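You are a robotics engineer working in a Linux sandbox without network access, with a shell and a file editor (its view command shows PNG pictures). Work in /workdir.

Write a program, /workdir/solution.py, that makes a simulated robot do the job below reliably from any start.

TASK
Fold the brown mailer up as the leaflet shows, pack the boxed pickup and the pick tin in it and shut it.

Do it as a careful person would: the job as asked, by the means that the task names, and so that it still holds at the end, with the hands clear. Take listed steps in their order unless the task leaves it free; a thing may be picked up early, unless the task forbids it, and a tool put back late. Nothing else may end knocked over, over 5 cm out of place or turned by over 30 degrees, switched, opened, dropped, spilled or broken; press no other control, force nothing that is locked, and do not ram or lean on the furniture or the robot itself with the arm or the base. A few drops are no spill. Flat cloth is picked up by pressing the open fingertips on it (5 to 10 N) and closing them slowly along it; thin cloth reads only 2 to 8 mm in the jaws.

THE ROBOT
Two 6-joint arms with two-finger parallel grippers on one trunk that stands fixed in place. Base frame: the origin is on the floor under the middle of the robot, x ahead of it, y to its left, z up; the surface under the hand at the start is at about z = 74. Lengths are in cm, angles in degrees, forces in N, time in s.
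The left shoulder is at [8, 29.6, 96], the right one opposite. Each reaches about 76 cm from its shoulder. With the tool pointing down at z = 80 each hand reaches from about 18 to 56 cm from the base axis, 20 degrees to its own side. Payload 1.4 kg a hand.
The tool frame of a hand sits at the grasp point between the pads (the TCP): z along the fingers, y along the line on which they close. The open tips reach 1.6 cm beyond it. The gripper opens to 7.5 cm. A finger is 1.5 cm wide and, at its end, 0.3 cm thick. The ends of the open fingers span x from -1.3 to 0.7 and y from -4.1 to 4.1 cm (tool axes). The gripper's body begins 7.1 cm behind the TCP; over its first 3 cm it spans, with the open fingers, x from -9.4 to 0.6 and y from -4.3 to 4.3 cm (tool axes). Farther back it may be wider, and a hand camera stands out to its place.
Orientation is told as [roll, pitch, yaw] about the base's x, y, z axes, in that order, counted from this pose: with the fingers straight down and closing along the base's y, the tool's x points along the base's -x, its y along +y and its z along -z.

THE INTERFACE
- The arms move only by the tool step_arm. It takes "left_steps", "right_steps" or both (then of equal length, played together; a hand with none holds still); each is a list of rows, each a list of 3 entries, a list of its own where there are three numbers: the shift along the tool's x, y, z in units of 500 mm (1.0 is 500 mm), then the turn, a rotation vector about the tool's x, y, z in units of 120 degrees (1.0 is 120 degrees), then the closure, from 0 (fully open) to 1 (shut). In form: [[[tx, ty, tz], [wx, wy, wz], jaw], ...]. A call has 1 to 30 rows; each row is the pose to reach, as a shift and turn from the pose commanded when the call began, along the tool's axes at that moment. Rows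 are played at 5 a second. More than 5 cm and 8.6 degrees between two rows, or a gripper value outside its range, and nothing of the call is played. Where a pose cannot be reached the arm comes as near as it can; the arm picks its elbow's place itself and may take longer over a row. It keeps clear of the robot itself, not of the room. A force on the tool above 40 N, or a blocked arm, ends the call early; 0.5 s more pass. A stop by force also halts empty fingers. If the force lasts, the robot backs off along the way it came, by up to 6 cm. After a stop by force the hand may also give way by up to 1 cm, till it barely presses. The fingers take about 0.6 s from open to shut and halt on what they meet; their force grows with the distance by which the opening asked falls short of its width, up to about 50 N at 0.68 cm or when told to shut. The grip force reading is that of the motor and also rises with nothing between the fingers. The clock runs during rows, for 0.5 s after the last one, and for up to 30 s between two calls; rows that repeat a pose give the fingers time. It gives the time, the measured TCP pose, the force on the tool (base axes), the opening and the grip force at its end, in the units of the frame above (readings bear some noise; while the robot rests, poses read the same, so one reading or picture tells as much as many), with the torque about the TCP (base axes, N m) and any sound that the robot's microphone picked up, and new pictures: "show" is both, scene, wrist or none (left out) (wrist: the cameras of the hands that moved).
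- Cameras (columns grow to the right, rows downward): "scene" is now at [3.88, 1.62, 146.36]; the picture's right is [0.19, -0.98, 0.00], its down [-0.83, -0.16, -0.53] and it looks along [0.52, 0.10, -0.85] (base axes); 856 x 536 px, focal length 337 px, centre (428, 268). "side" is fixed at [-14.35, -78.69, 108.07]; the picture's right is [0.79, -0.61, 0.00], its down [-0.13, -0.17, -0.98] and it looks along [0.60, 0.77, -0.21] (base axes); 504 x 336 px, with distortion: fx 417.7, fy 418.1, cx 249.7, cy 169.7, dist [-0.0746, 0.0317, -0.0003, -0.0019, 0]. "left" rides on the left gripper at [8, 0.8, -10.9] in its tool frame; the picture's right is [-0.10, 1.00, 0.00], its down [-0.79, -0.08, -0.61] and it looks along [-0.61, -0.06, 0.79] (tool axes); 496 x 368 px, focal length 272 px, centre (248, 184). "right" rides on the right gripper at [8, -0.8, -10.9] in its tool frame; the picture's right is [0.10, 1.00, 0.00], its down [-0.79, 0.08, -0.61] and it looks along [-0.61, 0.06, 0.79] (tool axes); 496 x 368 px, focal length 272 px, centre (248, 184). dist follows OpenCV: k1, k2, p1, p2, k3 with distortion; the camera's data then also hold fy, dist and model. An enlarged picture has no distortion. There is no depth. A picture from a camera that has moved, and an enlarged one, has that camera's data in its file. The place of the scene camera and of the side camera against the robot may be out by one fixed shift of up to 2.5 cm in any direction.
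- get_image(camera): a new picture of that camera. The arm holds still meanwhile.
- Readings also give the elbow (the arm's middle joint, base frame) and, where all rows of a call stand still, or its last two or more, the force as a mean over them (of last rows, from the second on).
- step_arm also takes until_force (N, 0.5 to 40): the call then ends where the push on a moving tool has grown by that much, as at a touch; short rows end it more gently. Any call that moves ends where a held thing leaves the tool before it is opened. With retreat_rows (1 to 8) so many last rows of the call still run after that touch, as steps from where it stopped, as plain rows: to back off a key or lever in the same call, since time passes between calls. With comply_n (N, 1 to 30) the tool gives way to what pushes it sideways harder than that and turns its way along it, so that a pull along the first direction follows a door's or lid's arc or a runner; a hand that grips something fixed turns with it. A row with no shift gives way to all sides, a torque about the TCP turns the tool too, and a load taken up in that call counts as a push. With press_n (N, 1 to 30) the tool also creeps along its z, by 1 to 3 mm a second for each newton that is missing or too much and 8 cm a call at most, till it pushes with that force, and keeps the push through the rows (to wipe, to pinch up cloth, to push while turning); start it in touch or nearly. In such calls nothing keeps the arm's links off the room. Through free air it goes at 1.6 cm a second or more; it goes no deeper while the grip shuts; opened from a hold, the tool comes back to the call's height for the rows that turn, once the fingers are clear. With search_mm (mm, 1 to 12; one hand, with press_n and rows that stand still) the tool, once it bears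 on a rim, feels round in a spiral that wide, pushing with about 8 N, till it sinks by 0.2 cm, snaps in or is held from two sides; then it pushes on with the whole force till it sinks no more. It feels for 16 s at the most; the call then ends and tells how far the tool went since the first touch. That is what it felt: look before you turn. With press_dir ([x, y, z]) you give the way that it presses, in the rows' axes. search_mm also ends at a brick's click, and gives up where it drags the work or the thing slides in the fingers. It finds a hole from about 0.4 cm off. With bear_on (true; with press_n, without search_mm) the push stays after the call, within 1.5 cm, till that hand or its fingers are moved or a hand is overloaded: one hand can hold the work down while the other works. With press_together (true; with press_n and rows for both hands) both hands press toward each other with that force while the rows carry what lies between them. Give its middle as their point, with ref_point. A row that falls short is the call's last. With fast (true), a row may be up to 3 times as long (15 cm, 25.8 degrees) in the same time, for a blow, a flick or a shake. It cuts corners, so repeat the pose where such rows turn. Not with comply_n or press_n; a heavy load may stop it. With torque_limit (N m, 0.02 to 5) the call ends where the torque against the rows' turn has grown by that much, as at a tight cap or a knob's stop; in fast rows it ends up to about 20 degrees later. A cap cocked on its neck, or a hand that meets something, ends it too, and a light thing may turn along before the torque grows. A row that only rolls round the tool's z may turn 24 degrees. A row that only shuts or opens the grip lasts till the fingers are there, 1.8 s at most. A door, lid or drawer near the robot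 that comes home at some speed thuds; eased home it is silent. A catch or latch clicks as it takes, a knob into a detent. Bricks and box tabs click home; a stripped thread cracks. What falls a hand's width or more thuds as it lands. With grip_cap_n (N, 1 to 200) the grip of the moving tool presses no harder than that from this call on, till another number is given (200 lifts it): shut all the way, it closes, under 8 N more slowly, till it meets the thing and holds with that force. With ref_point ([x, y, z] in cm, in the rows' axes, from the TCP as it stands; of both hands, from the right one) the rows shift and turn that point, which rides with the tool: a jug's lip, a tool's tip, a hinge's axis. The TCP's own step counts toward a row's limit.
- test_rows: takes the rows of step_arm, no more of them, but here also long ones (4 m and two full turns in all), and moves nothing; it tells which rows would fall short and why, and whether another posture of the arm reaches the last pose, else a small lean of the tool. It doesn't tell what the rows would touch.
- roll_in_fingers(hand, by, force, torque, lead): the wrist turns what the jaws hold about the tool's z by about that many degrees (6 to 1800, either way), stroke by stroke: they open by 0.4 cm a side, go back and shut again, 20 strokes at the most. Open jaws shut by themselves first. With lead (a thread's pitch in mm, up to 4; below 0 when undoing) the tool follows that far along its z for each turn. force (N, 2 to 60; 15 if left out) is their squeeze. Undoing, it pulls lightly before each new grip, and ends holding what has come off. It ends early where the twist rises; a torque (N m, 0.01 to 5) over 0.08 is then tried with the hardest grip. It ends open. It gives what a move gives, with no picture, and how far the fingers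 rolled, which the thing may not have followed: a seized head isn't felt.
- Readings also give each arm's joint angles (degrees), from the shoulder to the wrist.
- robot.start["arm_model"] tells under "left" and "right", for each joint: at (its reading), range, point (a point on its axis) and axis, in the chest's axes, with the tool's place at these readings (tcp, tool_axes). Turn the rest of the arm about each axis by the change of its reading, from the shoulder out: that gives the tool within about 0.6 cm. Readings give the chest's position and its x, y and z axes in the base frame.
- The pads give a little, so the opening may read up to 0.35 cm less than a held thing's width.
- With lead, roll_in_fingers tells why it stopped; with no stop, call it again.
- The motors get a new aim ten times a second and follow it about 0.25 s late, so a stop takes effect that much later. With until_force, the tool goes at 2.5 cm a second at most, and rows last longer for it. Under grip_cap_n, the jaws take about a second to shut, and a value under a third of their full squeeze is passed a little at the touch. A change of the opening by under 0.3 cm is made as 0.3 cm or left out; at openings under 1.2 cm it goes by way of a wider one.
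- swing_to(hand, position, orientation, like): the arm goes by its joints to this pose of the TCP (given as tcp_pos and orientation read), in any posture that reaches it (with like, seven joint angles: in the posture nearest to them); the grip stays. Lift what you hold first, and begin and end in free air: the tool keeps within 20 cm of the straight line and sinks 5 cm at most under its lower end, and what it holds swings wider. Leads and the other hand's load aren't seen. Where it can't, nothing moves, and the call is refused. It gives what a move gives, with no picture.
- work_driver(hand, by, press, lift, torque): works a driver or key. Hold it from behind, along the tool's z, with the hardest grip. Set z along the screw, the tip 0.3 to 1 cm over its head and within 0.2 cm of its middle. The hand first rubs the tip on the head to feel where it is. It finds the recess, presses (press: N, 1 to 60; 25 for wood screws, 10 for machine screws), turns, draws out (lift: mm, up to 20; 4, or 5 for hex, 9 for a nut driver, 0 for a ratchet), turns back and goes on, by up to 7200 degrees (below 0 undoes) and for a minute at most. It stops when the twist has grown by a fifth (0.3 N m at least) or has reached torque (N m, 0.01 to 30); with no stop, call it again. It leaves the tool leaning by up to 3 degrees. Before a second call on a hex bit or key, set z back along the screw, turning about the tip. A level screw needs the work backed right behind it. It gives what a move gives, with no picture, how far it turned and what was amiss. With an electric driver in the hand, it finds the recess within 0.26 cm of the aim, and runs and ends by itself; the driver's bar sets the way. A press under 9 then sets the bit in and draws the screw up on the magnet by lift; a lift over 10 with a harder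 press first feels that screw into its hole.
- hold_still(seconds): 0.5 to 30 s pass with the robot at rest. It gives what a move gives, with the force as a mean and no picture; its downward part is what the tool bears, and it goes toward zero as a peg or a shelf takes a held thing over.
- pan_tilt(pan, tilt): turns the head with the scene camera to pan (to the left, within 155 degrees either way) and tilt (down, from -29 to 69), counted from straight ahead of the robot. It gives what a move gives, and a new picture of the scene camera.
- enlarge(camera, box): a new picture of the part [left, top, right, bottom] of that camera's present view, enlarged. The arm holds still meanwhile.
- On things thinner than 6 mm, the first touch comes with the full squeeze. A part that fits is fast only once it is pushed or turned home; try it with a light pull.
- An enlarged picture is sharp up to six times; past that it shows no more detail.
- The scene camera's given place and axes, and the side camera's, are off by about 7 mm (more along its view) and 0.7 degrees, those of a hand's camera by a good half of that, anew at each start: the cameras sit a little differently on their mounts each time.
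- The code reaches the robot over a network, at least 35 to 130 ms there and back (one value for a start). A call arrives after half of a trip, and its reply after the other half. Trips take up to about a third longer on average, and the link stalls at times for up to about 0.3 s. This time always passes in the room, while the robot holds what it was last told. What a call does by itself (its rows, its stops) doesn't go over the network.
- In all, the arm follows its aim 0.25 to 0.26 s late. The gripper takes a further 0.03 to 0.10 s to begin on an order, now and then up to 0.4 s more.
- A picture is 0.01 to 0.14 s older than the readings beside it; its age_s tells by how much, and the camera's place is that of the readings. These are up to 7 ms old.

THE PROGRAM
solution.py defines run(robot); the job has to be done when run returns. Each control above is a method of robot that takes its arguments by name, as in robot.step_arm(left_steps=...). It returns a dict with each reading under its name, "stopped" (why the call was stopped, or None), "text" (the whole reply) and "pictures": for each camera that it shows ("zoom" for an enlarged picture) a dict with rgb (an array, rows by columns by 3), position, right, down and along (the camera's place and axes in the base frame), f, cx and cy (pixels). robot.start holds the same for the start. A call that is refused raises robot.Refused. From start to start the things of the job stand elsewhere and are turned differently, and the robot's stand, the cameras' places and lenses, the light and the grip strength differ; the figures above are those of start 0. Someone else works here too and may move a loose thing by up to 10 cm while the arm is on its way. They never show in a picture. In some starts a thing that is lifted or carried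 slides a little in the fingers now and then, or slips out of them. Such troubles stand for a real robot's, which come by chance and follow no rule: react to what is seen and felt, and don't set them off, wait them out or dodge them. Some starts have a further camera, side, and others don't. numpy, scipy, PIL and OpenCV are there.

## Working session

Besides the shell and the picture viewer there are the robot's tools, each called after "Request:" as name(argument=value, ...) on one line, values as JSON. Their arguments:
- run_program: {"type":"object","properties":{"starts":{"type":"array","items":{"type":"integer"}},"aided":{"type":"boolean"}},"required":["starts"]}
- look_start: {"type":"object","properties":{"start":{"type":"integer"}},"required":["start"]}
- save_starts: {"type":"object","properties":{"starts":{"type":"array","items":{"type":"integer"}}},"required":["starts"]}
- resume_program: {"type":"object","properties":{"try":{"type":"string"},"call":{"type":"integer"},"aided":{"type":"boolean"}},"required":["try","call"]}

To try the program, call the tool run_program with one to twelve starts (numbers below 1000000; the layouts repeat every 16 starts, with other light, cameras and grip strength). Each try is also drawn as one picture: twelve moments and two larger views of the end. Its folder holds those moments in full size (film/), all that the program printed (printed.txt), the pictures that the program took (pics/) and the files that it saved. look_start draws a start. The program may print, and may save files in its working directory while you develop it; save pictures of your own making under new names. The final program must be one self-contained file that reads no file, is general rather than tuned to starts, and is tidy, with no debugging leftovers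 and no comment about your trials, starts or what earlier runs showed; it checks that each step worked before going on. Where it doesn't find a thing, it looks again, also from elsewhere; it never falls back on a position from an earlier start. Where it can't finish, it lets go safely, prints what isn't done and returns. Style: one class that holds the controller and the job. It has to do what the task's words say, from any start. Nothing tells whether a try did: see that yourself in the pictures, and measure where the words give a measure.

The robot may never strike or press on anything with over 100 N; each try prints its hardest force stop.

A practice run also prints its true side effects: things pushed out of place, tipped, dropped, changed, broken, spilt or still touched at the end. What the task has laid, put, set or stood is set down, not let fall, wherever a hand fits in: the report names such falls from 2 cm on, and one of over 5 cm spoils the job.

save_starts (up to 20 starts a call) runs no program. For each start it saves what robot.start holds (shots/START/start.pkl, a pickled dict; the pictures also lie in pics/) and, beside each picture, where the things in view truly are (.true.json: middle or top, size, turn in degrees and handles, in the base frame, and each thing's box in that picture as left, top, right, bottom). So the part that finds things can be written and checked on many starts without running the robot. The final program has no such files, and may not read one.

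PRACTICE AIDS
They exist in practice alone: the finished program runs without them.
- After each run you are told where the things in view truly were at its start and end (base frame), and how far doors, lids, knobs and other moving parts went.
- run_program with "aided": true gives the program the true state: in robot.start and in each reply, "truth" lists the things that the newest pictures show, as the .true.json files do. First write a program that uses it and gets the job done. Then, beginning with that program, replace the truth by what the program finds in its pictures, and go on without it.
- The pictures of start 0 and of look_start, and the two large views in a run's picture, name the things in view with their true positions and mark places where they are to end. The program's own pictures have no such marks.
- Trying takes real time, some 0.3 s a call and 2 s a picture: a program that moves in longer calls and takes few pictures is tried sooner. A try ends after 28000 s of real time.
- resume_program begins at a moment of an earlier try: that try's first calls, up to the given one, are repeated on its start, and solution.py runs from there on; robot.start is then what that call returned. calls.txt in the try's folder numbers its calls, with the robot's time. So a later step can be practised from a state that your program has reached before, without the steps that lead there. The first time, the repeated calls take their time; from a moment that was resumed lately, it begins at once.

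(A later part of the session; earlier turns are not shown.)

```bash
cd /workdir; cat src/20_fit.py src/30_setup.py src/40_fold.py
```

```text
    # ------------------------------------------------------------------ seeing

    def view_of(self, picture, hand=None):
        """A picture with its camera as told; hand names the arm that carries the camera."""
        logs = np.log(cv2.GaussianBlur(picture['rgb'].astype(np.float32) + 6, (0, 0), 0.7))
        told = vec(*picture['position']), np.stack([picture[k] for k in ('right', 'down', 'along')], 1)
        view = {'rgb': picture['rgb'], 'logs': logs, 'f': picture['f'], 'centre': vec(picture['cx'], picture['cy']),
                'told': told, 'hand': hand, 'read': hand and self.read_pose(hand)}
        view['eye'], view['axes'] = self.camera_of(view, self.state)
        return view

    @staticmethod
    def camera_of(view, state):
        eye, axes = view['told']
        if view['hand'] is None:
            return eye + state[SCENE][:3], turn(state[SCENE][3:]) @ axes
        errors, (position, tool_axes) = state[ARM[view['hand']]], view['read']
        true_position, true_axes = true_pose(view['hand'], position, tool_axes, errors)
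        return (true_position + true_axes @ ((eye - position) @ tool_axes + errors[18:21]),
                true_axes @ turn(errors[21:24]) @ tool_axes.T @ axes)

    def wrist_view(self, hand):
        return self.view_of(self.call('get_image', camera=NAME[hand])['pictures'][NAME[hand]], hand)

    def scene_view(self, points=None):
        """The scene camera's picture, enlarged round points if there are any."""
        if points is None:
            self.scene = self.call('get_image', camera='scene')['pictures']['scene']
            return self.view_of(self.scene)
        pixels = project(self.view_of(self.scene), points)
        size = vec(*self.scene['rgb'].shape[1::-1])
        half = size / 2 * np.clip((np.ptp(pixels, axis=0) / size).max() * 1.15, 1 / 6, 1)
        middle = np.clip((pixels.min(0) + pixels.max(0)) / 2, half, size - half)
        box = [int(v) for v in np.r_[middle - half, middle + half]]
        return self.view_of(self.call('enlarge', camera='scene', box=box)['pictures']['zoom'])

    def corners(self):
        return np.vstack([outline @ axes.T + shift for outline, axes, shift in zip(OUTLINE, *shape_of(self.state[BLANK]))])

    @staticmethod
    def visible_edges(view, shape):
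        """The edge points that a view should show: panel, point, pixel, outward normal in the picture,
        and whether more card lies beyond them."""
        turns, shifts = shape[0][EDGE_OWNER], shape[1][EDGE_OWNER]
        points = np.einsum('nij,nj->ni', turns, EDGE_POINT) + shifts
        outward, faces = np.einsum('nij,nj->ni', turns, EDGE_NORMAL), turns[:, :, 2]
        distance = np.linalg.norm(points - view['eye'], axis=1)
        sight = unit(points - view['eye'])
        across = unit(np.cross(sight, np.cross(faces, outward)))
        across *= np.sign((across * outward).sum(1))[:, None]
        points = points + faces * np.sign((across * faces).sum(1))[:, None] * CARD / 2
        pixels = project(view, points)
        normals = unit(project(view, points + 0.01 * across) - pixels)
        along = unit(project(view, points + 0.01 * np.cross(faces, outward)) - pixels)
        normals = unit(normals - along * (normals * along).sum(1)[:, None])
        inside, _ = panel_hits(shape, view['eye'], points - 0.45 * across)
        beyond, reach = panel_hits(shape, view['eye'], points + 0.3 * across)
        behind = (reach - 1) * distance
        parallel = np.abs((shape[0][beyond, :, 2] * faces).sum(1)) > 0.9
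        hidden = (beyond >= 0) & ((behind < -0.6) | (parallel & (behind < 1.0)))
        size = view['rgb'].shape[1::-1]
        keep = ((inside == EDGE_OWNER) & ~hidden & ((pixels > 2) & (pixels < vec(*size) - 2)).all(1)
                & ((points - view['eye']) @ view['axes'][:, 2] > 3))
        return EDGE_OWNER[keep], points[keep], pixels[keep], normals[keep], beyond[keep] >= 0

    @staticmethod
    def edge_strength(view, pixels, normals, on_card, reach):
        """How much the picture looks like a card's edge at offsets along each normal."""
        offsets = np.arange(-reach - 4, reach + 4.1, 0.5)
        strip = sample(view['logs'], pixels[:, None] + offsets[None, :, None] * normals[:, None])
        blue, brown, light = strip[..., 2], strip[..., 0] - strip[..., 2], strip[..., 0]
        lit = (light[:, :-16] > 4.25) & (light[:, 16:] > 4.25)
        on_table = np.where(brown[:, :-16] - brown[:, 16:] > 0.22, blue[:, 10:-6] - blue[:, 6:-10], 0)
        shaded = np.where(np.minimum(brown[:, :-16], brown[:, 16:]) > 0.45, np.abs(light[:, 10:-6] - light[:, 6:-10]), 0)
        return offsets[8:-8], np.nan_to_num(np.where(on_card[:, None], shaded, on_table) * lit)

    def edge_equations(self, view, blank, reach):
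        """For each edge point found: its miss in pixels, and the miss's derivatives by the camera's
        shift and turn and by the blank's numbers. Also which points were to be seen and found."""
        shape = shape_of(blank)
        owners, points, pixels, normals, on_card = self.visible_edges(view, shape)
        if not len(owners):
            return np.zeros(0), np.zeros((0, 6 + len(blank))), on_card, on_card
        offsets, strength = self.edge_strength(view, pixels, normals, on_card, reach)
        best = (strength * np.exp(-0.5 * (offsets / reach) ** 2)).argmax(1)
        rows, peak = np.arange(len(best)), np.clip(best, 1, len(offsets) - 2)
        before, top, after = strength[rows, peak - 1], strength[rows, peak], strength[rows, peak + 1]
        found = (best == peak) & (top > np.where(on_card, 0.07, 0.1))
        miss = offsets[peak] + 0.25 * np.clip((before - after) / np.minimum(before - 2 * top + after, -1e-6), -2, 2)
        local = (points - view['eye']) @ view['axes']
        slope = np.c_[normals, -(normals * local[:, :2]).sum(1) / local[:, 2]] * view['f'] / local[:, 2:] @ view['axes'].T
        hinges = np.einsum('nij,nj->ni', shape[0], CREASE) + shape[1]
        axes = np.einsum('nij,nj->ni', shape[0], CREASE_AXIS)
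        axes[0] = UP
        by_angle = (np.cross(points[:, None] - hinges, slope[:, None]) * axes).sum(2) * CARRIED_BY[owners]
        by_camera = np.c_[-slope, -np.radians(np.cross(points - view['eye'], slope))]
        return miss[found], np.c_[by_camera, slope[:, :2], np.radians(by_angle)][found], on_card, found

    def fit(self, view, reaches=(12, 8, 5, 3, 3)):
        """Fit the blank's edges to a view and, if they match, update the whole estimate by it.
        Returns the share of the edges against the table that matched."""
        eye, axes = self.camera_of(view, self.state)
        blank = self.state[BLANK].copy()
        link = np.zeros((6 + len(blank), len(self.state)))
        link[6:, BLANK] = np.eye(len(blank))
        for i in range(len(self.state))[ARM.get(view['hand'], SCENE)]:
            nudged = self.camera_of(view, self.state + 0.01 * (np.arange(len(self.state)) == i))
            link[:6, i] = np.r_[nudged[0] - eye, turn_of(nudged[1] @ axes.T)] / 0.01
        play = np.r_[[0.12] * 3, [0.25] * 3] if view['hand'] else np.full(6, 0.02)
        prior = link @ self.doubt @ link.T + np.diag(np.r_[play, np.full(len(blank), 0.02)] ** 2)
        prior_weight, change = np.linalg.inv(prior), np.zeros(len(prior))
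        for reach in reaches:
            view['eye'], view['axes'] = eye + change[:3], turn(change[3:6]) @ axes
            miss, slopes, on_card, found = self.edge_equations(view, blank + change[6:], reach)
            noise = max(reach / 6, 0.6) * np.where(on_card[found], 2.5, 1)
            step = np.zeros_like(change)
            for _ in range(4):
                weights = 0.15 / (noise ** 2 + (miss - slopes @ step) ** 2)
                weight = prior_weight + slopes.T @ (weights[:, None] * slopes)
                step = np.linalg.solve(weight, slopes.T @ (weights * miss) - prior_weight @ change)
            change += step
        view['eye'], view['axes'] = eye + change[:3], turn(change[3:6]) @ axes
        matched = (~on_card[found] & (np.abs(miss - slopes @ step) < 1.5)).sum()
        share = matched / max((~on_card).sum(), 1)
        view['surprise'] = change @ prior_weight @ change
        if matched < 30 or share < 0.2 or view['surprise'] > 90:
            view['eye'], view['axes'] = eye, axes
            return 0.0
        gain = self.doubt @ link.T @ prior_weight
        self.state += gain @ change
        self.doubt -= gain @ (prior - np.linalg.inv(weight)) @ gain.T
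        return share

    def loosen(self, entries, spreads):
        """Forget what was known of these entries of the estimate, beyond their values."""
        self.doubt[entries, :] = self.doubt[:, entries] = 0
        self.doubt[entries, entries] = np.square(spreads)

    def fit_fingertips(self, view):
        """Learn a camera's mount from where its open fingertips lie in a view."""
        hand, entries = view['hand'], np.arange(len(self.state))[ARM[view['hand']]][18:]
        position, axes = view['read']
        eye, camera = (view['told'][0] - position) @ axes, axes.T @ view['told'][1]
        tips = vec([0.5, -self.width(hand) / 2 - 0.15, 1.63], [0.5, self.width(hand) / 2 + 0.15, 1.63])

        def expected(mount):
            return project(dict(view, eye=eye + mount[:3], axes=turn(mount[3:]) @ camera), tips).ravel()

        seen = []
        for u, v in expected(np.zeros(6)).reshape(2, 2).astype(int):
            patch = view['rgb'][v - 28:v + 28, u - 28:u + 28].max(2).astype(np.float32)
            patch = cv2.resize(patch, None, fx=4, fy=4, interpolation=cv2.INTER_CUBIC)
            dark, light = np.percentile(patch, [3, 70])
            labels = cv2.connectedComponents((patch < 0.6 * dark + 0.4 * light).astype(np.uint8))[1]
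            rows, columns = np.where(labels == np.bincount(labels[-1][labels[-1] > 0], minlength=2).argmax())
            if light < 100 or not len(rows) or rows.min() < 4 or np.ptp(columns[rows < rows.min() + 8]) > 32:
                return False
            seen += [(columns[rows < rows.min() + 8].mean() + 0.5) / 4 + u - 28, rows.min() / 4 + v - 28]
        miss = seen - expected(self.state[entries])
        link = np.zeros((4, len(self.state)))
        link[:, entries] = np.stack([expected(self.state[entries] + step) - expected(self.state[entries])
                                     for step in 0.01 * np.eye(6)], 1) / 0.01
        weight = np.linalg.inv(link @ self.doubt @ link.T + 0.7 ** 2 * np.eye(4))
        if miss @ weight @ miss > 25:
            return False
        gain = self.doubt @ link.T @ weight
        self.state += gain @ miss
        self.doubt -= gain @ link @ self.doubt
        return True

    # ------------------------------------------------------------------ getting ready

    def park(self, *hands):
        """Raise the hands and take them to the sides, out of the scene camera's way."""
        paths = {}
        for hand in hands or NAME:
            position, axes = true_pose(hand, *self.read_pose(hand), self.state[ARM[hand]])
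            tip = position + axes @ TIP
            paths[hand] = [Way(vec(tip[0], tip[1], max(tip[2], TABLE + 15)), axes, self.gap[hand], 4.5),
                           Way(vec(31, -38 * hand, TABLE + 19), SQUARE @ grip(hand, 100, 0, 10), self.gap[hand], 4.5)]
        self.move(paths)

    def calibrate(self, poses):
        """Look at the flat blank from these tool poses, to learn how the hands are off."""
        for (ahead, aside, height), *orientation in poses:
            middle = vec(*np.clip(self.state[BLANK][:2], (34, -7), (40, 7)), TABLE)
            self.move({hand: [Way(middle + (ahead, -aside * hand, height), SQUARE @ grip(hand, *orientation), OPEN, 4.5)]
                       for hand in NAME})
            for hand in NAME:
                view = self.wrist_view(hand)
                self.fit_fingertips(view)
                self.fit(view, (40, 40, 25, 15, 8, 4, 3, 3))

    def slide_blank(self, goal, spread=8):
        """One stroke toward goal = (x, y, yaw), with a fingertip of each hand pressed on the card."""
        origin, frame = self.frame()
        yaw = self.state[BLANK][2]
        twist = np.clip(wrap(goal[2] - yaw), -50, 50)
        shift = vec(*goal[:2], TABLE) - origin + (turn([0, 0, goal[2]]) - turn([0, 0, yaw + twist])) @ MIDDLE
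        tracks = {hand: [origin + shift * share + turn([0, 0, twist * (share - 0.5)]) @ vec(0, -spread * hand, 0)
                         for share in np.linspace(0, 1, int(max(np.linalg.norm(shift), abs(twist) / 7)) + 3)] for hand in NAME}
        axes = {hand: easiest(hand, tracks[hand], [SQUARE @ grip(hand, 180, 36, side) for side in (0, -10, -20, -30)])
                for hand in NAME}
        low = {hand: UP * (CARD + clearance(axes[hand], 0) - 0.25) for hand in NAME}
        self.move({hand: [Way(tracks[hand][0] + low[hand] + UP * height, axes[hand], 0, speed, -force * UP)
                          for height, speed, force in ((10, 4.5, 0), (1.5, 3, 0), (0, 0.7, 0), (0, 0.7, 7))] for hand in NAME})
        began = {hand: self.true_tip(hand) for hand in NAME}
        self.move({hand: [Way(after + low[hand], axes[hand], 0, 2, 4 * unit(after - before) - 7 * UP)
                          for before, after in zip(tracks[hand], tracks[hand][1:])] for hand in NAME})
        ended = {hand: self.true_tip(hand) for hand in NAME}
        self.move({hand: [Way(ended[hand] + UP * height, axes[hand], 0, speed)
                          for height, speed in ((0, 1), (1.5, 0.7), (10, 4))] for hand in NAME})
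        twist = wrap(atan2(*(ended[LEFT] - ended[RIGHT])[1::-1]) - atan2(*(began[LEFT] - began[RIGHT])[1::-1]))
        origin = (ended[LEFT] + ended[RIGHT]) / 2 + turn([0, 0, twist]) @ (origin - (began[LEFT] + began[RIGHT]) / 2)
        self.state[BLANK][:3] = origin[0], origin[1], wrap(yaw + twist)

    # ------------------------------------------------------------------ folding

    def angle(self, panel):
        return self.state[BLANK][2 + INDEX[panel]]

    def place_of(self, panel, angles=()):
        """A panel's rotation and shift in the mailer's frame, with some creases set anew."""
        blank = np.r_[0, 0, 0, self.state[BLANK][3:]]
        for name, value in dict(angles).items():
            blank[2 + INDEX[name]] = value
        turns, shifts = shape_of(blank)
        return turns[INDEX[panel]], shifts[INDEX[panel]] - TABLE * UP

    def hold_down(self, hand, spot, axes, gap=0.0, force=16, height=11):
        touch = vec(*spot, CARD + clearance(axes, gap) - 0.2)
        self.go(hand, self.at((*spot, height), axes, gap, 4.5), self.at(touch + 1.5 * UP, axes, gap),
                self.at(touch, axes, gap, 0.7), self.at(touch, axes, gap, 0.5, -force * UP))

    def lift_off(self, hand, height=11):
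        point, axes = self.tip(hand)
        return [self.at(point + UP * 1.5, axes, self.gap[hand], 1), self.at((*point[:2], max(height, point[2] + 2)), axes, self.gap[hand])]

    def by_flap(self, flap, reach, height, side, speed, inward=0, down=0):
        """A waypoint for the shut fingers' leading corner, reach outward of a flap's crease."""
        crease, outward, lean = flap
        axes = lean(side)
        return self.at(crease + (reach + 0.3) * outward + (height + clearance(axes, 0)) * UP, axes, 0, speed,
                       -inward * outward - down * UP)

    def pry_up(self, hand, flap, length, force=9, last=40):
        """Push on a flat flap's edge and raise it by friction, so that its crease sets a little."""
        self.go(hand, self.by_flap(flap, length + 0.7, 1.5, -5, 3), self.by_flap(flap, length + 0.7, -0.1, -5, 0.5, 0, 11),
                self.by_flap(flap, length - 0.4, -0.1, -5, 0.7, force, 11), self.by_flap(flap, length - 0.4, -0.1, -5, 0.25, force, 3))
        path = [self.by_flap(flap, (length - 0.4) * cos(angle), (length - 0.4) * sin(angle), -5, 0.4,
                             force * cos(angle), force * sin(angle) - 3) for angle in range(10, last + 1, 10)]
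        self.follow(hand, path + path[-1:] * 3)
        self.go(hand, self.by_flap(flap, length + 1.5, length * sin(last), 10, 1))

    def push_over(self, hand, flap, length, last=150):
        """Go under a flap's raised edge and push it round its crease to last degrees."""
        path = [self.by_flap(flap, length + 1.2, 1.5, 40, 2), self.by_flap(flap, length + 1.0, 0.1, 40, 0.7)]
        for angle in [2, *range(10, last + 1, 10)]:
            radius = length - 1.5
            path.append(self.by_flap(flap, radius * cos(angle), radius * sin(angle), np.interp(angle, (0, 30, 90, 140), (40, 50, 50, 35)), 1))
        self.follow(hand, path)
        return path

    def follow(self, hand, path):
        self.go(hand, *path)

    def riding(self, panel, point, axes, angles):
        """The pose in the mailer's frame of something that is fixed to a panel, told in flat coordinates."""
        turned, shift = self.place_of(panel, angles)
        return turned @ point + shift, turned @ axes

    def behind_lid(self, hand, angle, tilt=0, aside=7, speed=1.5):
        """A waypoint for the shut fingers behind the lid, with the back wall at angle and the floor
        tilted up about the front crease. The lid's own crease gives a little."""
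        lean = angle + tilt
        axes = grip(hand, 90, np.interp(lean, (0, 30, 90, 140), (10, 7, 2, -5)), np.interp(lean, (45, 75, 110, 140), (78, 65, 45, 35)))
        lid = angle + min(8, 0.3 * lean)
        point = vec(hand * aside, 11.28 + 6.9 * cos(angle) + 6.2 * cos(lid) + 0.4 * sin(lid), 6.9 * sin(angle) + 6.2 * sin(lid) - 0.4 * cos(lid))
        point = turn([tilt, 0, 0]) @ point + (0, -5.64, CARD / 2)
        return self.at(point, axes, 0, speed)

    def roll_up(self, flap, length, first, last, push=3):
        """Waypoints that raise a flap's lifted edge by friction and then push on its face."""
        crease, outward, lean = flap
        path = []
        for angle in np.linspace(first, last, 14):
            axes = lean(np.interp(angle, (15, 70), (12, 32)))
            along = cos(angle) * outward + sin(angle) * UP
            onward = cos(angle) * UP - sin(angle) * outward
            by_edge = length * along + min(1.6, length * sin(angle) - 0.5) * axes[:, 2] + 0.7 * axes[:, 1] * np.sign(axes[:, 1] @ outward)
            by_face = (length - 1.3) * along - 0.5 * onward
            point = by_edge + (by_face - by_edge) * np.interp(angle, (60, 90), (0, 1))
            force = 2.5 * onward - np.interp(angle, (10, 70), (push, 0)) * along
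            path.append(self.at(crease + point + CARD / 2 * UP, axes, 0, 0.8, force))
        return path
```

```bash
cd /workdir; cat dev/harness.py dev/e15.py dev/mk dev/tail.py dev/e5.py dev/geo.py dev/g5.py dev/mont.py
```

```text
import pickle, glob, time
np.set_printoptions(precision=2, suppress=True, linewidth=170)
_log = open('log.txt', 'w'); _print = print
def print(*a): _print(*a, file=_log, flush=True)
TRUE = {'front': 'front wall', 'back': 'back wall', 'lid': 'lid', 'tuck': 'tuck flap'}
for _s in NAME:
    for _k, _v in (('front ear', 'front ear'), ('back ear', 'back ear'), ('wing', 'lid wing'), ('outer', 'outer wall'), ('top', 'wall top'), ('inner', 'inner wall')):
        TRUE[_k, _s] = NAME[_s] + ' ' + _v
def short(n): return n if isinstance(n, str) else 'RL'[n[1] < 0] + ''.join(w[0] for w in n[0].split())
class Abort(Exception): pass
class Dev(MailerJob):
    def __init__(s, robot):
        s.T = {}; s.calls = 0; s.nrec = 0; s.fresh = set()
        if 'scene' not in (robot.start.get('pictures') or {}):
            robot.start['pictures'] = {'scene': None}
        super().__init__(robot); s.take(robot.start)
    def take(s, r):
        for t in r.get('truth') or []: s.T[t['name']] = t; s.fresh.add(t['name'])
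    def call(s, control, **k):
        r = super().call(control, **k); s.calls += 1; s.take(r)
        if r.get('stopped'): print('STOP', s.calls, r['stopped'])
        if r.get('sound') or 'click' in r['text'] or 'thud' in r['text']: print('SOUND', s.calls, r.get('sound') or [l for l in r['text'].split('\n') if 'click' in l or 'thud' in l])
        if 'short' in r['text'] and control == 'step_arm': print('SHORT', s.calls, '|'.join(l[:12] + l[l.find('('):][:130] for l in r['text'].split('\n') if 'short' in l))
        if getattr(s, 'strict', 1) and (r.get('stopped') or ('short' in r['text'] and control == 'step_arm')):
            s.strict = 0; s.peek('abort', NAME); raise Abort
        return r
    def rows_to(s, hand, w):
        rows = super().rows_to(hand, w); sl = [joints_of(hand, p, a) for p, a, g in rows]; q, m = min(sl, key=lambda x: x[1])
        if m < 0: print('IK', s.calls, NAME[hand], 'slack %.0f' % m, q.round())
        return rows
    def ckpt(s, tag):
        print('CKPT', tag, 'call', s.calls, 't=%.0f' % s.reading['clock'])
        pickle.dump({k: v for k, v in s.__dict__.items() if k != 'robot'}, open('ck_%s.pkl' % tag, 'wb'))
    def restore(s, run, tag):
        rd = s.reading; s.__dict__.update(pickle.load(open(glob.glob('/workdir/runs/%s*/ck_%s.pkl' % (run, tag))[0], 'rb'))); s.reading.update(rd)
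    def true_angles(s): return {n: s.T['brown mailer ' + v]['now'] for n, v in TRUE.items() if 'brown mailer ' + v in s.T}
    def tell(s, tag=''):
        m = s.T['brown mailer']
        print('%-10s t=%.0f' % (tag, s.reading['clock']), m['centre'], m['yaw'], m['tilt'],
              ' '.join('%s%s=%.0f' % (short(n), '' if 'brown mailer ' + TRUE[n] in s.fresh else '?', a) for n, a in s.true_angles().items() if abs(a) > .7))
    def peek(s, tag='', hands=()):
        s.fresh = set(); v = s.scene_view(s.frame()[0] + vec([-14, -24, 0], [26, 24, 0], [0, 0, 18])); s.tell(tag)
        for h in hands: s.hand(h)
        return v
    def hand(s, h, tag=''):
        p, R = s.tip(h); rp, rR = s.read_pose(h); cp, cR = s.command[h]; F = s.frame()[1]
        print('   ', tag, NAME[h], 'tip', p, 'lag', (rp + rR @ TIP - cp - cR @ TIP) @ F, 'rot', (turn_of(rR @ cR.T) @ F).round(1), 'F', (vec(*s.reading[NAME[h] + '_wrist_force']) @ F).round(1), 'w', s.width(h))
    def record(s, tag, views):
        s.nrec += 1
        pickle.dump(dict(tag=tag, state=s.state.copy(), doubt=s.doubt.copy(), T=dict(s.T), angles=s.true_angles(),
                         views=[dict(v, logs=None, rgb=cv2.imencode('.png', v['rgb'])[1]) for v in views]), open('rec_%02d.pkl' % s.nrec, 'wb'))
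    def sync(s, tag='', refit=True):
        s.fresh = set(); views = [s.scene_view(s.corners())] + [s.wrist_view(h) for h in NAME]
        for n, a in s.true_angles().items(): s.state[56 + INDEX[n]] = a
        s.record(tag, views); m = s.T['brown mailer']
        if refit:
            s.state[54:57] = s.true_place(); s.loosen(np.arange(54, 57), [.5, .5, 1.5]); s.loosen(np.arange(57, len(s.state)), np.full(17, .5)[:len(s.state) - 57])
            print('    fit', ['%.2f' % s.fit(v) for v in views])
        s.tell(tag)
    def true_place(s):
        m = s.T['brown mailer']; return vec(*m['centre'][:2], m['yaw']) + getattr(s, 'bias', 0)
    def note_bias(s):
        s.bias = 0; s.bias = s.state[54:57] - s.true_place(); print('bias', s.bias)
    def fit_place(s):
        v = s.scene_view(s.corners())
        for n, a in s.true_angles().items(): s.state[56 + INDEX[n]] = a
        if s.T['brown mailer']['tilt'] < 2: s.state[54:57] = s.true_place()
        s.loosen(np.arange(54, 57), [.5, .5, 1.5]); return s.fit(v)
    def trace(s, hand, path, names, every=1):
        F = s.frame()[1]
        for i in range(0, len(path), every):
            s.go(hand, *path[i:i + every]); s.scene_view(s.corners()); rp, rR = s.read_pose(hand); cp, cR = s.command[hand]; a = s.true_angles()
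            print('    %2d' % i, 'tip', s.tip(hand)[0].round(1), 'lag', ((rp + rR @ TIP - cp - cR @ TIP) @ F).round(1), 'F', (vec(*s.reading[NAME[hand] + '_wrist_force']) @ F).round(),
                  ' '.join('%s=%.0f' % (short(n), a.get(n, -999)) for n in names), s.T['brown mailer']['centre'][:2], s.T['brown mailer']['yaw'], s.T['brown mailer']['tilt'])
def run(robot):
    d=Dev(robot); d.restore('015','slid'); h=RIGHT; N=['front','back','lid',('wing',h)]
    d.hold_down(-h,(.5*h,18.5),grip(-h,90,25,15)); d.fit_place()
    flap=(vec(8.2*h,18.7,0),vec(h,0,0),lambda sd:grip(h,90,15,sd))
    d.go(h,d.by_flap(flap,7,9,0,4.5))
    for i in range(3):
        d.pry_up(h,flap,5.85,9); d.peek('pried'); d.fit_place()
        if d.true_angles()['wing',h]>6: break
    d.go(h,d.by_flap(flap,7,1.5,40,2),d.by_flap(flap,6.8,.1,40,.7),d.by_flap(flap,4.4,.1,52,.7),d.by_flap(flap,4.7,.1,55,.7)); d.peek('under',(h,))
    d.go(-h,*d.lift_off(-h,5))
    d.hold_down(-h,(5*h,-8),grip(-h,180,30,15),height=5); d.peek('held',(-h,)); d.fit_place()
    d.go(h,d.behind_lid(h,2,5,12.3,1),d.behind_lid(h,3,6,7,1)); d.peek('in',(h,))
    path=[d.behind_lid(h,min(10,t/2),t) for t in (8,15,22,30,38,45)]
    d.trace(h,path,N,2); d.wait(8); d.go(h,*path[-2:1:-1]); d.peek('down')
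    d.go(-h,*d.lift_off(-h,7)); d.go(h,d.behind_lid(h,0,14),d.behind_lid(h,0,7)); d.peek('free')
    d.hold_down(-h,(4*h,-2),grip(-h,180,28,-14),height=7); d.peek('held',(-h,)); d.fit_place()
    d.trace(h,[d.behind_lid(h,a) for a in range(15,106,10)],N,2); d.wait(4)
    d.go(h,*[d.behind_lid(h,a) for a in (90,75,60,48)]); d.peek('rest')
    d.go(-h,*d.lift_off(-h,7)); d.fit_place()
    d.hold_down(-h,(-18.5*h,0),grip(-h,180,38,0),7.5,20,height=7); d.fit_place(); d.peek('hold',(-h,))
    d.trace(h,[d.behind_lid(h,a) for a in range(55,146,10)],N,2); d.hand(-h); d.wait(10)
    d.go(h,*[d.behind_lid(h,a) for a in (135,120,105,90,75)]); d.peek('rest')
    d.go(h,d.behind_lid(h,75,aside=17))
    d.move({k:d.lift_off(k) for k in NAME}); d.park(); d.sync('B'); d.ckpt('B')
#!/bin/bash
cd /workdir; cat src/[0-8]*.py dev/harness.py dev/$1.py dev/tail.py > solution.py; python3 -m py_compile solution.py

_run=run
def run(robot):
    try: _run(robot)
    except Abort: pass
CAL=[((2,17,12),90,0,0),((2,15,11),90,20,45),((-2,15,11),130,35,0),((-5,14,12),175,30,0),((6,16,9),90,15,10),((0,14,13),90,50,10),((-2,15,12),170,25,-40)]
def run(robot):
    d=Dev(robot); d.park(); d.call('pan_tilt',pan=0,tilt=62); d.scene_view()
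    d.state[54:57]=d.true_place()
    print(d.fit(d.scene_view(d.corners()),(40,40,25,15,8,4,3,3)))
    d.calibrate(CAL); d.park(); d.note_bias(); d.sync('start')
    d.slide_blank(RIGHT,vec(30,0,-90)); d.park(); d.sync('slid'); d.ckpt('slid')
    for h in (RIGHT,LEFT):
        d.hold_down(-h,(-3*h,18),grip(-h,90,15,35)); d.hand(-h,'hold')
        path=d.push_flap_over(h,(8.2*h,19),(h,0),5.85,lambda sd:grip(h,90,15,sd)); d.peek('over',(h,-h))
        for t in ((0,10,20,30,60) if h==RIGHT else (10,)):
            d.wait(t); d.go(h,*path[-2:-9:-1]); d.peek('rest+%d'%t); d.go(h,*path[-8:])
        d.go(h,*path[-2:-9:-1])
        d.move({k:d.lift_off(k) for k in NAME}); d.park(); d.sync('wing')
    d.ckpt('wings')
exec(open('/workdir/src/00_head.py').read())
from scipy.spatial import cKDTree
np.set_printoptions(precision=1, suppress=True, linewidth=170)
def short(n): return n if isinstance(n, str) else 'RL'[n[1] < 0] + ''.join(w[0] for w in n[0].split())
def hand_points(hand, gap):
    """tool-frame points (from the TIP) with radii and part names"""
    P=[]
    for h in np.arange(0,8.8,.5):
        lo=np.interp(h,(0,1,3,5,6.5,8.7),(-.5,-1.4,-3.5,-6.5,-10,-9.4)); t=np.interp(h,(0,7.5),(.3,2.3))
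        for x in np.linspace(lo,.7,int((.7-lo)/.6)+2):
            for s in (1,-1):
                for y in (gap/2,min(gap/2+t,4.3)): P.append((x-.1,s*y,-h,0,0 if h<1.6 else 1))
    for h in (8.7,9.7,10.7,11.7):
        for x in np.linspace(-9.4,.6,11):
            for y in np.linspace(-4.3,4.3,9): P.append((x,y,-h,0,2))
    for h in np.arange(13,19,1.5): P.append((-4.34,0,-h,3.6,3))
    for s in np.linspace(0,1,6): P.append((-1+9*s,-.8*hand*s,-15+2.5*s,.6,4))
    P.append((8,-.8*hand,-12.5,2.1,4))
    return np.array(P)
PART=['tip','finger','body','wrist','camera','arm']
def world(hand, place, point, axes, gap):
    o,F=vec(place[0],place[1],TABLE),turn([0,0,place[2]]); tip=o+F@point; A=F@axes
    H=hand_points(hand,gap); pts=tip+H[:,:3]@A.T; q,slack=joints_of(hand,tip-A@TIP,A)
    d=vec(cos(q[0]),sin(q[0]),0); L=lambda a:d*sin(a)+UP*cos(a)
    e=shoulder(hand)+2*d+UPPER_ARM*L(q[1]); w=e+FOREARM*L(q[2]); w2=w+WRIST_LINK*L(q[3])
    arm=np.vstack([np.linspace(e,w,9),np.linspace(w,w2,3),[w2+k*L(q[3]-90) for k in (3,6)]])
    return np.vstack([pts,arm]),np.r_[H[:,3],[3.6]*14],np.r_[H[:,4],[5]*14].astype(int),q,slack
def blank_of(place, angles):
    b=np.r_[place,np.zeros(len(PANELS)-1)]
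    for n,a in angles.items(): b[2+INDEX[n]]=a
    return b
def place_of(panel, angles):
    t,s=shape_of(blank_of((0,0,0),angles)); return t[INDEX[panel]],s[INDEX[panel]]-TABLE*UP
def riding(panel,point,axes,angles):
    t,s=place_of(panel,angles); return t@point+s,t@axes
def panel_dist(i,shape,pts):
    l=(pts-shape[1][i])@shape[0][i]; c=OUTLINE[i][:,:2]; a=np.roll(c,-1,0)-c
    rel=l[:,None,:2]-c; cr=a[:,0]*rel[...,1]-a[:,1]*rel[...,0]; ins=(cr>0).all(1)|(cr<0).all(1)
    t=np.clip((rel*a).sum(2)/(a*a).sum(1),0,1); dd=np.linalg.norm(rel-t[...,None]*a,axis=2).min(1)
    return np.hypot(np.where(ins,0,dd),l[:,2])-.15
def check(place, angles, hands, skip=(), lim=1.5):
    """hands: {hand:(point,axes,gap)}; returns list of (clearance, what) under lim"""
    out=[]; shape=shape_of(blank_of(place,angles)); W={h:world(h,place,*v) for h,v in hands.items()}
    for h,(p,r,part,q,slack) in W.items():
        n='RL'[h<0]
        out.append((slack/5,n+':ik%s'%q.round().astype(int)))
        m=part>1; d=p[m,2]-TABLE-r[m]; out.append((d.min()-.5,n+':table/'+PART[part[m][d.argmin()]]))
        e=np.maximum(np.c_[p[:,0]-16,np.abs(p[:,1])-39,p[:,2]-90],0); d=np.linalg.norm(e,axis=1)-r; out.append((d.min(),n+':deck/'+PART[part[d.argmin()]]))
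        for i,name in enumerate(PANELS):
            if (h,name) in skip: m=part>1
            else: m=part>=0
            if abs(shape[0][i][2,2]-1)<1e-3 and shape[1][i][2]<TABLE+.2: continue
            d=panel_dist(i,shape,p[m])-r[m]; out.append((d.min(),n+':'+short(name)+'/'+PART[part[m][d.argmin()]]))
    if len(W)==2:
        a,b=W[RIGHT],W[LEFT]; d=np.linalg.norm(a[0][:,None]-b[0],axis=2)-a[1][:,None]-b[1]; i,j=np.unravel_index(d.argmin(),d.shape)
        out.append((d.min()-1,'hands:'+PART[a[2][i]]+'/'+PART[b[2][j]]))
    return sorted(o for o in out if o[0]<lim)
def show(o): return ' '.join('%s=%.1f'%(w,c) for c,w in o)
exec(open('/workdir/dev/geo.py').read())
src=open('/workdir/src/40_fold.py').read()
class J:
    def at(s,p,a,g=0,*k): return (np.array(p,float),a,g)
exec('class K(J):\n'+src); k=K(); h=RIGHT
for x,y,yaw in ((29,0,-90),(33,0,-90),(33,-4,-85),(33,4,-95)):
    print(x,y,yaw,[int(world(h,(x,y,yaw),*k.behind_lid(h,a,t,s))[4]) for a,t,s in ((2,5,12),(3,6,7),(5,15,9),(10,30,9),(12,45,9),(20,0,9),(45,0,9),(60,0,9),(80,0,9),(110,0,9),(145,0,9),(75,0,18))])
for a in (20,45,60,80,105): print(a,show(check((31,0,-90),{'back':a,'lid':7,('wing',h):30,'front':25},{h:k.behind_lid(h,a),-h:(vec(7,-1,.4),grip(-h,180,30,-12),0)},[(h,('wing',h))],2.5)))
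for a in (80,110,130,145): print(a,show(check((31,0,-90),{'back':a,'lid':7,('wing',h):25,'front':25},{h:k.behind_lid(h,a),-h:(vec(-18,0,.4),grip(-h,180,40,0),7.5)},[(h,('wing',h))],2.5)))
import sys,glob
from PIL import Image,ImageDraw
# mont.py run pattern [first last] cols width
run=sorted(glob.glob(f'/workdir/runs/*{sys.argv[1]}*'))[-1] if sys.argv[1]!='L' else sorted(glob.glob('/workdir/runs/*'),key=lambda s:int(s.split('/')[-1].split('_')[0]))[-1]
fs=sorted(f for f in glob.glob(f'{run}/pics/*.png') if any(k in f.split('/')[-1] for k in sys.argv[2].split(',')))
sl=sys.argv[3] if len(sys.argv)>3 else ':'
fs=eval(f'fs[{sl}]') if ':' in sl else [fs[int(i)] for i in sl.split(',')]
cols=int(sys.argv[4]) if len(sys.argv)>4 else 3; w=int(sys.argv[5]) if len(sys.argv)>5 else 520
ims=[Image.open(f) for f in fs]; h=max(int(w*i.height/i.width) for i in ims)
W=Image.new('RGB',(cols*w,h*((len(fs)+cols-1)//cols)))
for i,(f,im) in enumerate(zip(fs,ims)):
    im=im.convert('RGB').resize((w,int(w*im.height/im.width)),Image.LANCZOS); ImageDraw.Draw(im).text((3,3),f.split('/')[-1][:-4],fill=(0,255,0)); W.paste(im,((i%cols)*w,(i//cols)*h))
W.save('/tmp/a.png'); print(run,len(fs))
```

View /workdir/start0/pics/000_scene.png

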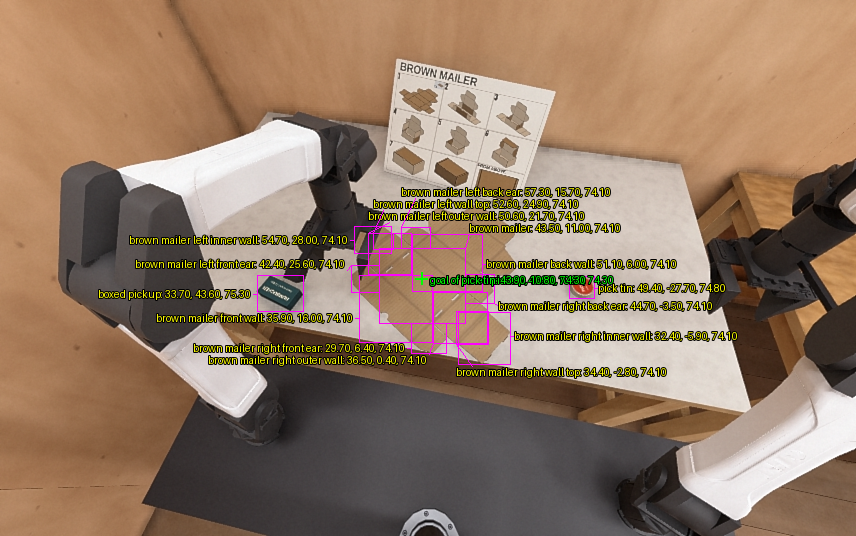

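```bash
cd /workdir; dev/mk e15; cat dev/l
```

```text
#!/bin/bash
cd /workdir; d=$(ls -d runs/* | sort -t/ -k2 -n | tail -${1:-1}); for x in $d; do echo "== $x"; cat $x/log.txt $x/printed.txt 2>/dev/null | cut -c1-220; done
```

Request:
resume_program(try="015_start13", call=44, aided=true)

```text
start 13: the program ran to its end; ended at 153 s after 68 calls; force stops 0; side effects: none; picture: runs/032_start13/film.png
truly, at the start (base frame, cm): brown mailer middle [35.2, -3.3, 74.1], turned -79.0 degrees; boxed pickup middle [46.8, 24.4, 75.3], turned -12.0 degrees; brown mailer inside top [35.6, -3.2, 74.3], turned -79.0 degrees; pick tin middle [36.5, -35.6, 74.8], turned 139.0 degrees; brown mailer left outer wall middle [32.9, 9.3, 74.1], turned to -0.0 degrees (shut 90.0, open 0.0); brown mailer left wall top middle [32.2, 13.0, 74.1], turned to 0.0 degrees (shut 90.0, open 0.0); brown mailer left front ear middle [24.3, 6.4, 74.1], turned to -0.0 degrees (shut 90.0, open 0.0); brown mailer left inner wall middle [31.5, 16.6, 74.1], turned to 0.0 degrees (shut 90.0, open 0.0); brown mailer left back ear middle [41.9, 9.6, 74.1], turned to 0.0 degrees (shut 90.0, open 0.0); brown mailer front wall middle [26.3, -5.0, 74.1], turned to 0.0 degrees (shut 90.0, open 0.0); brown mailer back wall middle [44.2, -1.6, 74.1], turned to -0.0 degrees (shut 90.0, open 0.0); brown mailer right wall top middle [38.3, -19.6, 74.1], turned to 0.0 degrees (shut 90.0, open 0.0); brown mailer right inner wall middle [38.9, -23.3, 74.1], turned to 0.0 degrees (shut 90.0, open 0.0); brown mailer right front ear middle [28.5, -16.3, 74.1], turned to -0.0 degrees (shut 90.0, open 0.0); brown mailer right outer wall middle [37.6, -15.9, 74.1], turned to -0.0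 degrees (shut 90.0, open 0.0); brown mailer left lid wing middle [51.0, 10.6, 74.1], turned to 0.0 degrees (shut 90.0, open 0.0)
truly, at the end (base frame, cm): brown mailer middle [27.2, 0.9, 74.1], turned -87.0 degrees; boxed pickup middle [46.8, 24.4, 75.3], turned -12.0 degrees; brown mailer inside top [27.6, 0.9, 74.3], turned -87.0 degrees; pick tin middle [36.5, -35.6, 74.8], turned 139.0 degrees; brown mailer left inner wall middle [26.0, 21.1, 74.2], turned to 0.3 degrees (shut 90.0, open 0.0); brown mailer left lid wing middle [33.6, 12.0, 86.4], turned to 0.0 degrees (shut 90.0, open 0.0); brown mailer right inner wall middle [28.3, -19.4, 74.2], turned to -0.0 degrees (shut 90.0, open 0.0); brown mailer left wall top middle [26.2, 17.4, 74.2], turned to -0.3 degrees (shut 90.0, open 0.0); brown mailer right lid wing middle [34.2, -9.4, 86.5], turned to 15.9 degrees (shut 90.0, open 0.0); brown mailer right wall top middle [28.1, -15.7, 74.2], turned to -0.0 degrees (shut 90.0, open 0.0); brown mailer left back ear middle [32.6, 12.7, 77.4], turned to -1.1 degrees (shut 90.0, open 0.0); brown mailer left outer wall middle [26.4, 13.6, 74.2], turned to 0.0 degrees (shut 90.0, open 0.0); brown mailer right back ear middle [33.9, -10.3, 77.4], turned to -1.1 degrees (shut 90.0, open 0.0); brown mailer right outer wall middle [27.9, -11.9, 74.2], turned to 0.0 degrees (shut 90.0, open 0.0); brown mailer left front ear middle [17.9, 11.8, 75.6], turned to 1.3 degrees (shut 90.0, open 0.0); brown mailer right front ear middle [19.2, -11.1, 75.5], turned to 0.0 degrees (shut 90.0, open 0.0)
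truly, parts that move: brown mailer left outer wall turns from 90 (shut) to 0 (open) degrees: -0 at the start, -0 to 2.4 on the way, 0 at the end; brown mailer left wall top turns from 90 (shut) to 0 (open) degrees: 0 at the start, -0.4 to 0.1 on the way, -0.3 at the end; brown mailer left front ear turns from 90 (shut) to 0 (open) degrees: -0 at the start, -0 to 1.5 on the way, 1.3 at the end; brown mailer left inner wall turns from 90 (shut) to 0 (open) degrees: 0 at the start, 0 to 0.5 on the way, 0.3 at the end; brown mailer left back ear turns from 90 (shut) to 0 (open) degrees: 0 at the start, -13.3 to 0 on the way, -1.1 at the end; brown mailer front wall turns from 90 (shut) to 0 (open) degrees: 0 at the start, 0 to 47.2 on the way, 24.9 at the end; brown mailer back wall turns from 90 (shut) to 0 (open) degrees: -0 at the start, -0 to 106.6 on the way, 82.9 at the end; brown mailer right wall top turns from 90 (shut) to 0 (open) degrees: 0 at the start, 0 to 0 on the way, -0 at the end
```

```bash
cd /workdir; dev/l; python3 dev/mont.py L zoom 0:60:3 4 400
```

```text
== runs/032_start13
pried      t=65 [29.3, -0.8, 74.2] -86.0 0 Rw=11
under      t=68 [29.3, -0.8, 74.2] -86.0 0 Rw=13
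     right tip [13.41 18.76  0.38] lag [ 0.21  0.05 -0.06] rot [ 0.4 -0.8 -0. ] F [-0.3 -0.2  1.4] w 0.0
held       t=75 [29.2, -0.7, 74.2] -85.0 0 Rw=13
     left tip [ 4.7  -8.04  0.33] lag [ 2.16 -0.17  1.46] rot [-1.6 -5.3  0.1] F [-1.3  0.2 21.6] w 0.0
in         t=78 [29.0, -0.6, 74.7] -84.0 6 front=6 back=3 Rw=32 Ro=1 Lo=1
     right tip [ 7.23 18.47  3.08] lag [ 0.23 -0.08 -0.19] rot [0.2 0.  0. ] F [ 2.8  2.9 -3.6] w 0.0
     0 tip [ 7.3 17.4  7.8] lag [ 0.2  0.2 -0.6] F [-0. -0. -4.] front=15 back=7 lid=2 Rw=32 [28.8, -0.6] -84.0 15
     2 tip [ 7.2 14.2 14. ] lag [ 0.2  0.3 -0.6] F [ 1.  2. -2.] front=31 back=8 lid=3 Rw=29 [28.2, -0.6] -84.0 31
     4 tip [ 7.1  9.7 18.9] lag [ 0.1  0.3 -0.3] F [ 1.  4. -3.] front=47 back=8 lid=4 Rw=26 [27.1, -0.7] -84.0 47
down       t=94 [28.2, -0.6, 77.0] -84.0 31 front=30 back=4 lid=2 Rw=21 Ro=3 Lo=2
free       t=99 [27.4, 0.4, 75.1] -87.0 9 front=25 back=2 lid=2 Rw=18 Lfe=1
held       t=103 [27.5, 0.4, 74.1] -87.0 0 front=25 back=10 lid=5 Rw=32 Lfe=1
     left tip [ 3.73 -2.1   0.27] lag [2.91 1.88 1.77] rot [ 4.6 -6.  -0.3] F [-2.6 -2.  22.1] w 0.0
     0 tip [ 7.3 17.9  5.3] lag [ 0.3  0.5 -0.8] F [ 3.  4. -5.] front=25 back=22 lid=6 Rw=33 [27.5, 0.4] -86.0 0
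     2 tip [ 7.4 15.2  9.1] lag [ 0.4  0.6 -0.7] F [ 1.  4. -3.] front=25 back=43 lid=6 Rw=28 [27.5, 0.4] -86.0 0
     4 tip [ 7.2 11.2 11.8] lag [ 0.2  0.4 -0.5] F [ 3.  4. -2.] front=25 back=65 lid=6 Rw=21 [27.5, 0.4] -86.0 0
     6 tip [ 7.2  6.8 12.9] lag [ 0.2  0.5 -0.3] F [1. 4. 0.] front=25 back=85 lid=6 Rw=16 [27.5, 0.4] -86.0 0
     8 tip [ 7.   3.3 12.8] lag [-0.   1.5  0. ] F [1. 7. 1.] front=25 back=103 lid=-0 Rw=16 [27.5, 0.4] -86.0 0
rest       t=118 [27.5, 0.4, 74.1] -86.0 0 front=25 back=57 lid=1 tuck=-1 Rw=16 Lfe?=1
hold       t=124 [27.2, 0.7, 74.2] -87.0 0 front?=25 back=55 lid=1 tuck=-1 Rw=16 Lfe=1
     left tip [-18.9   -0.43   0.26] lag [1.62 0.54 0.88] rot [ 0.7 -5.   0. ] F [-7.1  3.  27.8] w 7.49
     0 tip [ 7.  10.8 12. ] lag [ 0.   0.  -0.2] F [-0.  1. -2.] front=25 back=68 lid=1 Rw=18 [27.2, 0.8] -87.0 2
     2 tip [ 7.   6.6 13.2] lag [ 0.   0.3 -0.1] F [ 1.  4. -1.] front=25 back=88 lid=2 Rw=16 [27.2, 0.8] -87.0 3
     4 tip [ 6.9  2.2 12.7] lag [-0.1  0.4 -0. ] F [ 1.  4. -1.] front=25 back=107 lid=4 Rw=16 [27.2, 0.7] -87.0 0
     6 tip [ 6.9 -1.9 10.6] lag [-0.1  0.4 -0. ] F [-0.  3.  1.] front=25 back=107 lid=4 Rw=16 [27.2, 0.7] -87.0 0
     8 tip [ 6.6 -4.6  8. ] lag [-0.4  0.7  0.6] F [ 7.  4. 13.] front=25 back=107 lid=11 Rw=16 [27.2, 0.7] -87.0 0
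     left tip [-18.91  -0.43   0.25] lag [1.62 0.54 0.87] rot [ 0.7 -4.9  0.1] F [-5.3  2.3 26.4] w 7.49
rest       t=146 [27.2, 0.7, 74.2] -87.0 0 front?=25 back=83 lid=1 tuck=-1 Rbe=-1 Rw=16 Lfe=1 Lbe=-1
    fit ['0.68', '0.79', '0.61']
B          t=153 [27.2, 0.9, 74.1] -87.0 0 front?=25 back?=83 lid?=1 tuck?=-1 Rbe=-1 Rw=16 Lfe=1 Lbe=-1
CKPT B call 112 t=153
/workdir/runs/032_start13 10
```

```bash
cd /workdir; python3 dev/mont.py L zoom 19:28 3 530
```

```text
/workdir/runs/032_start13 9
```

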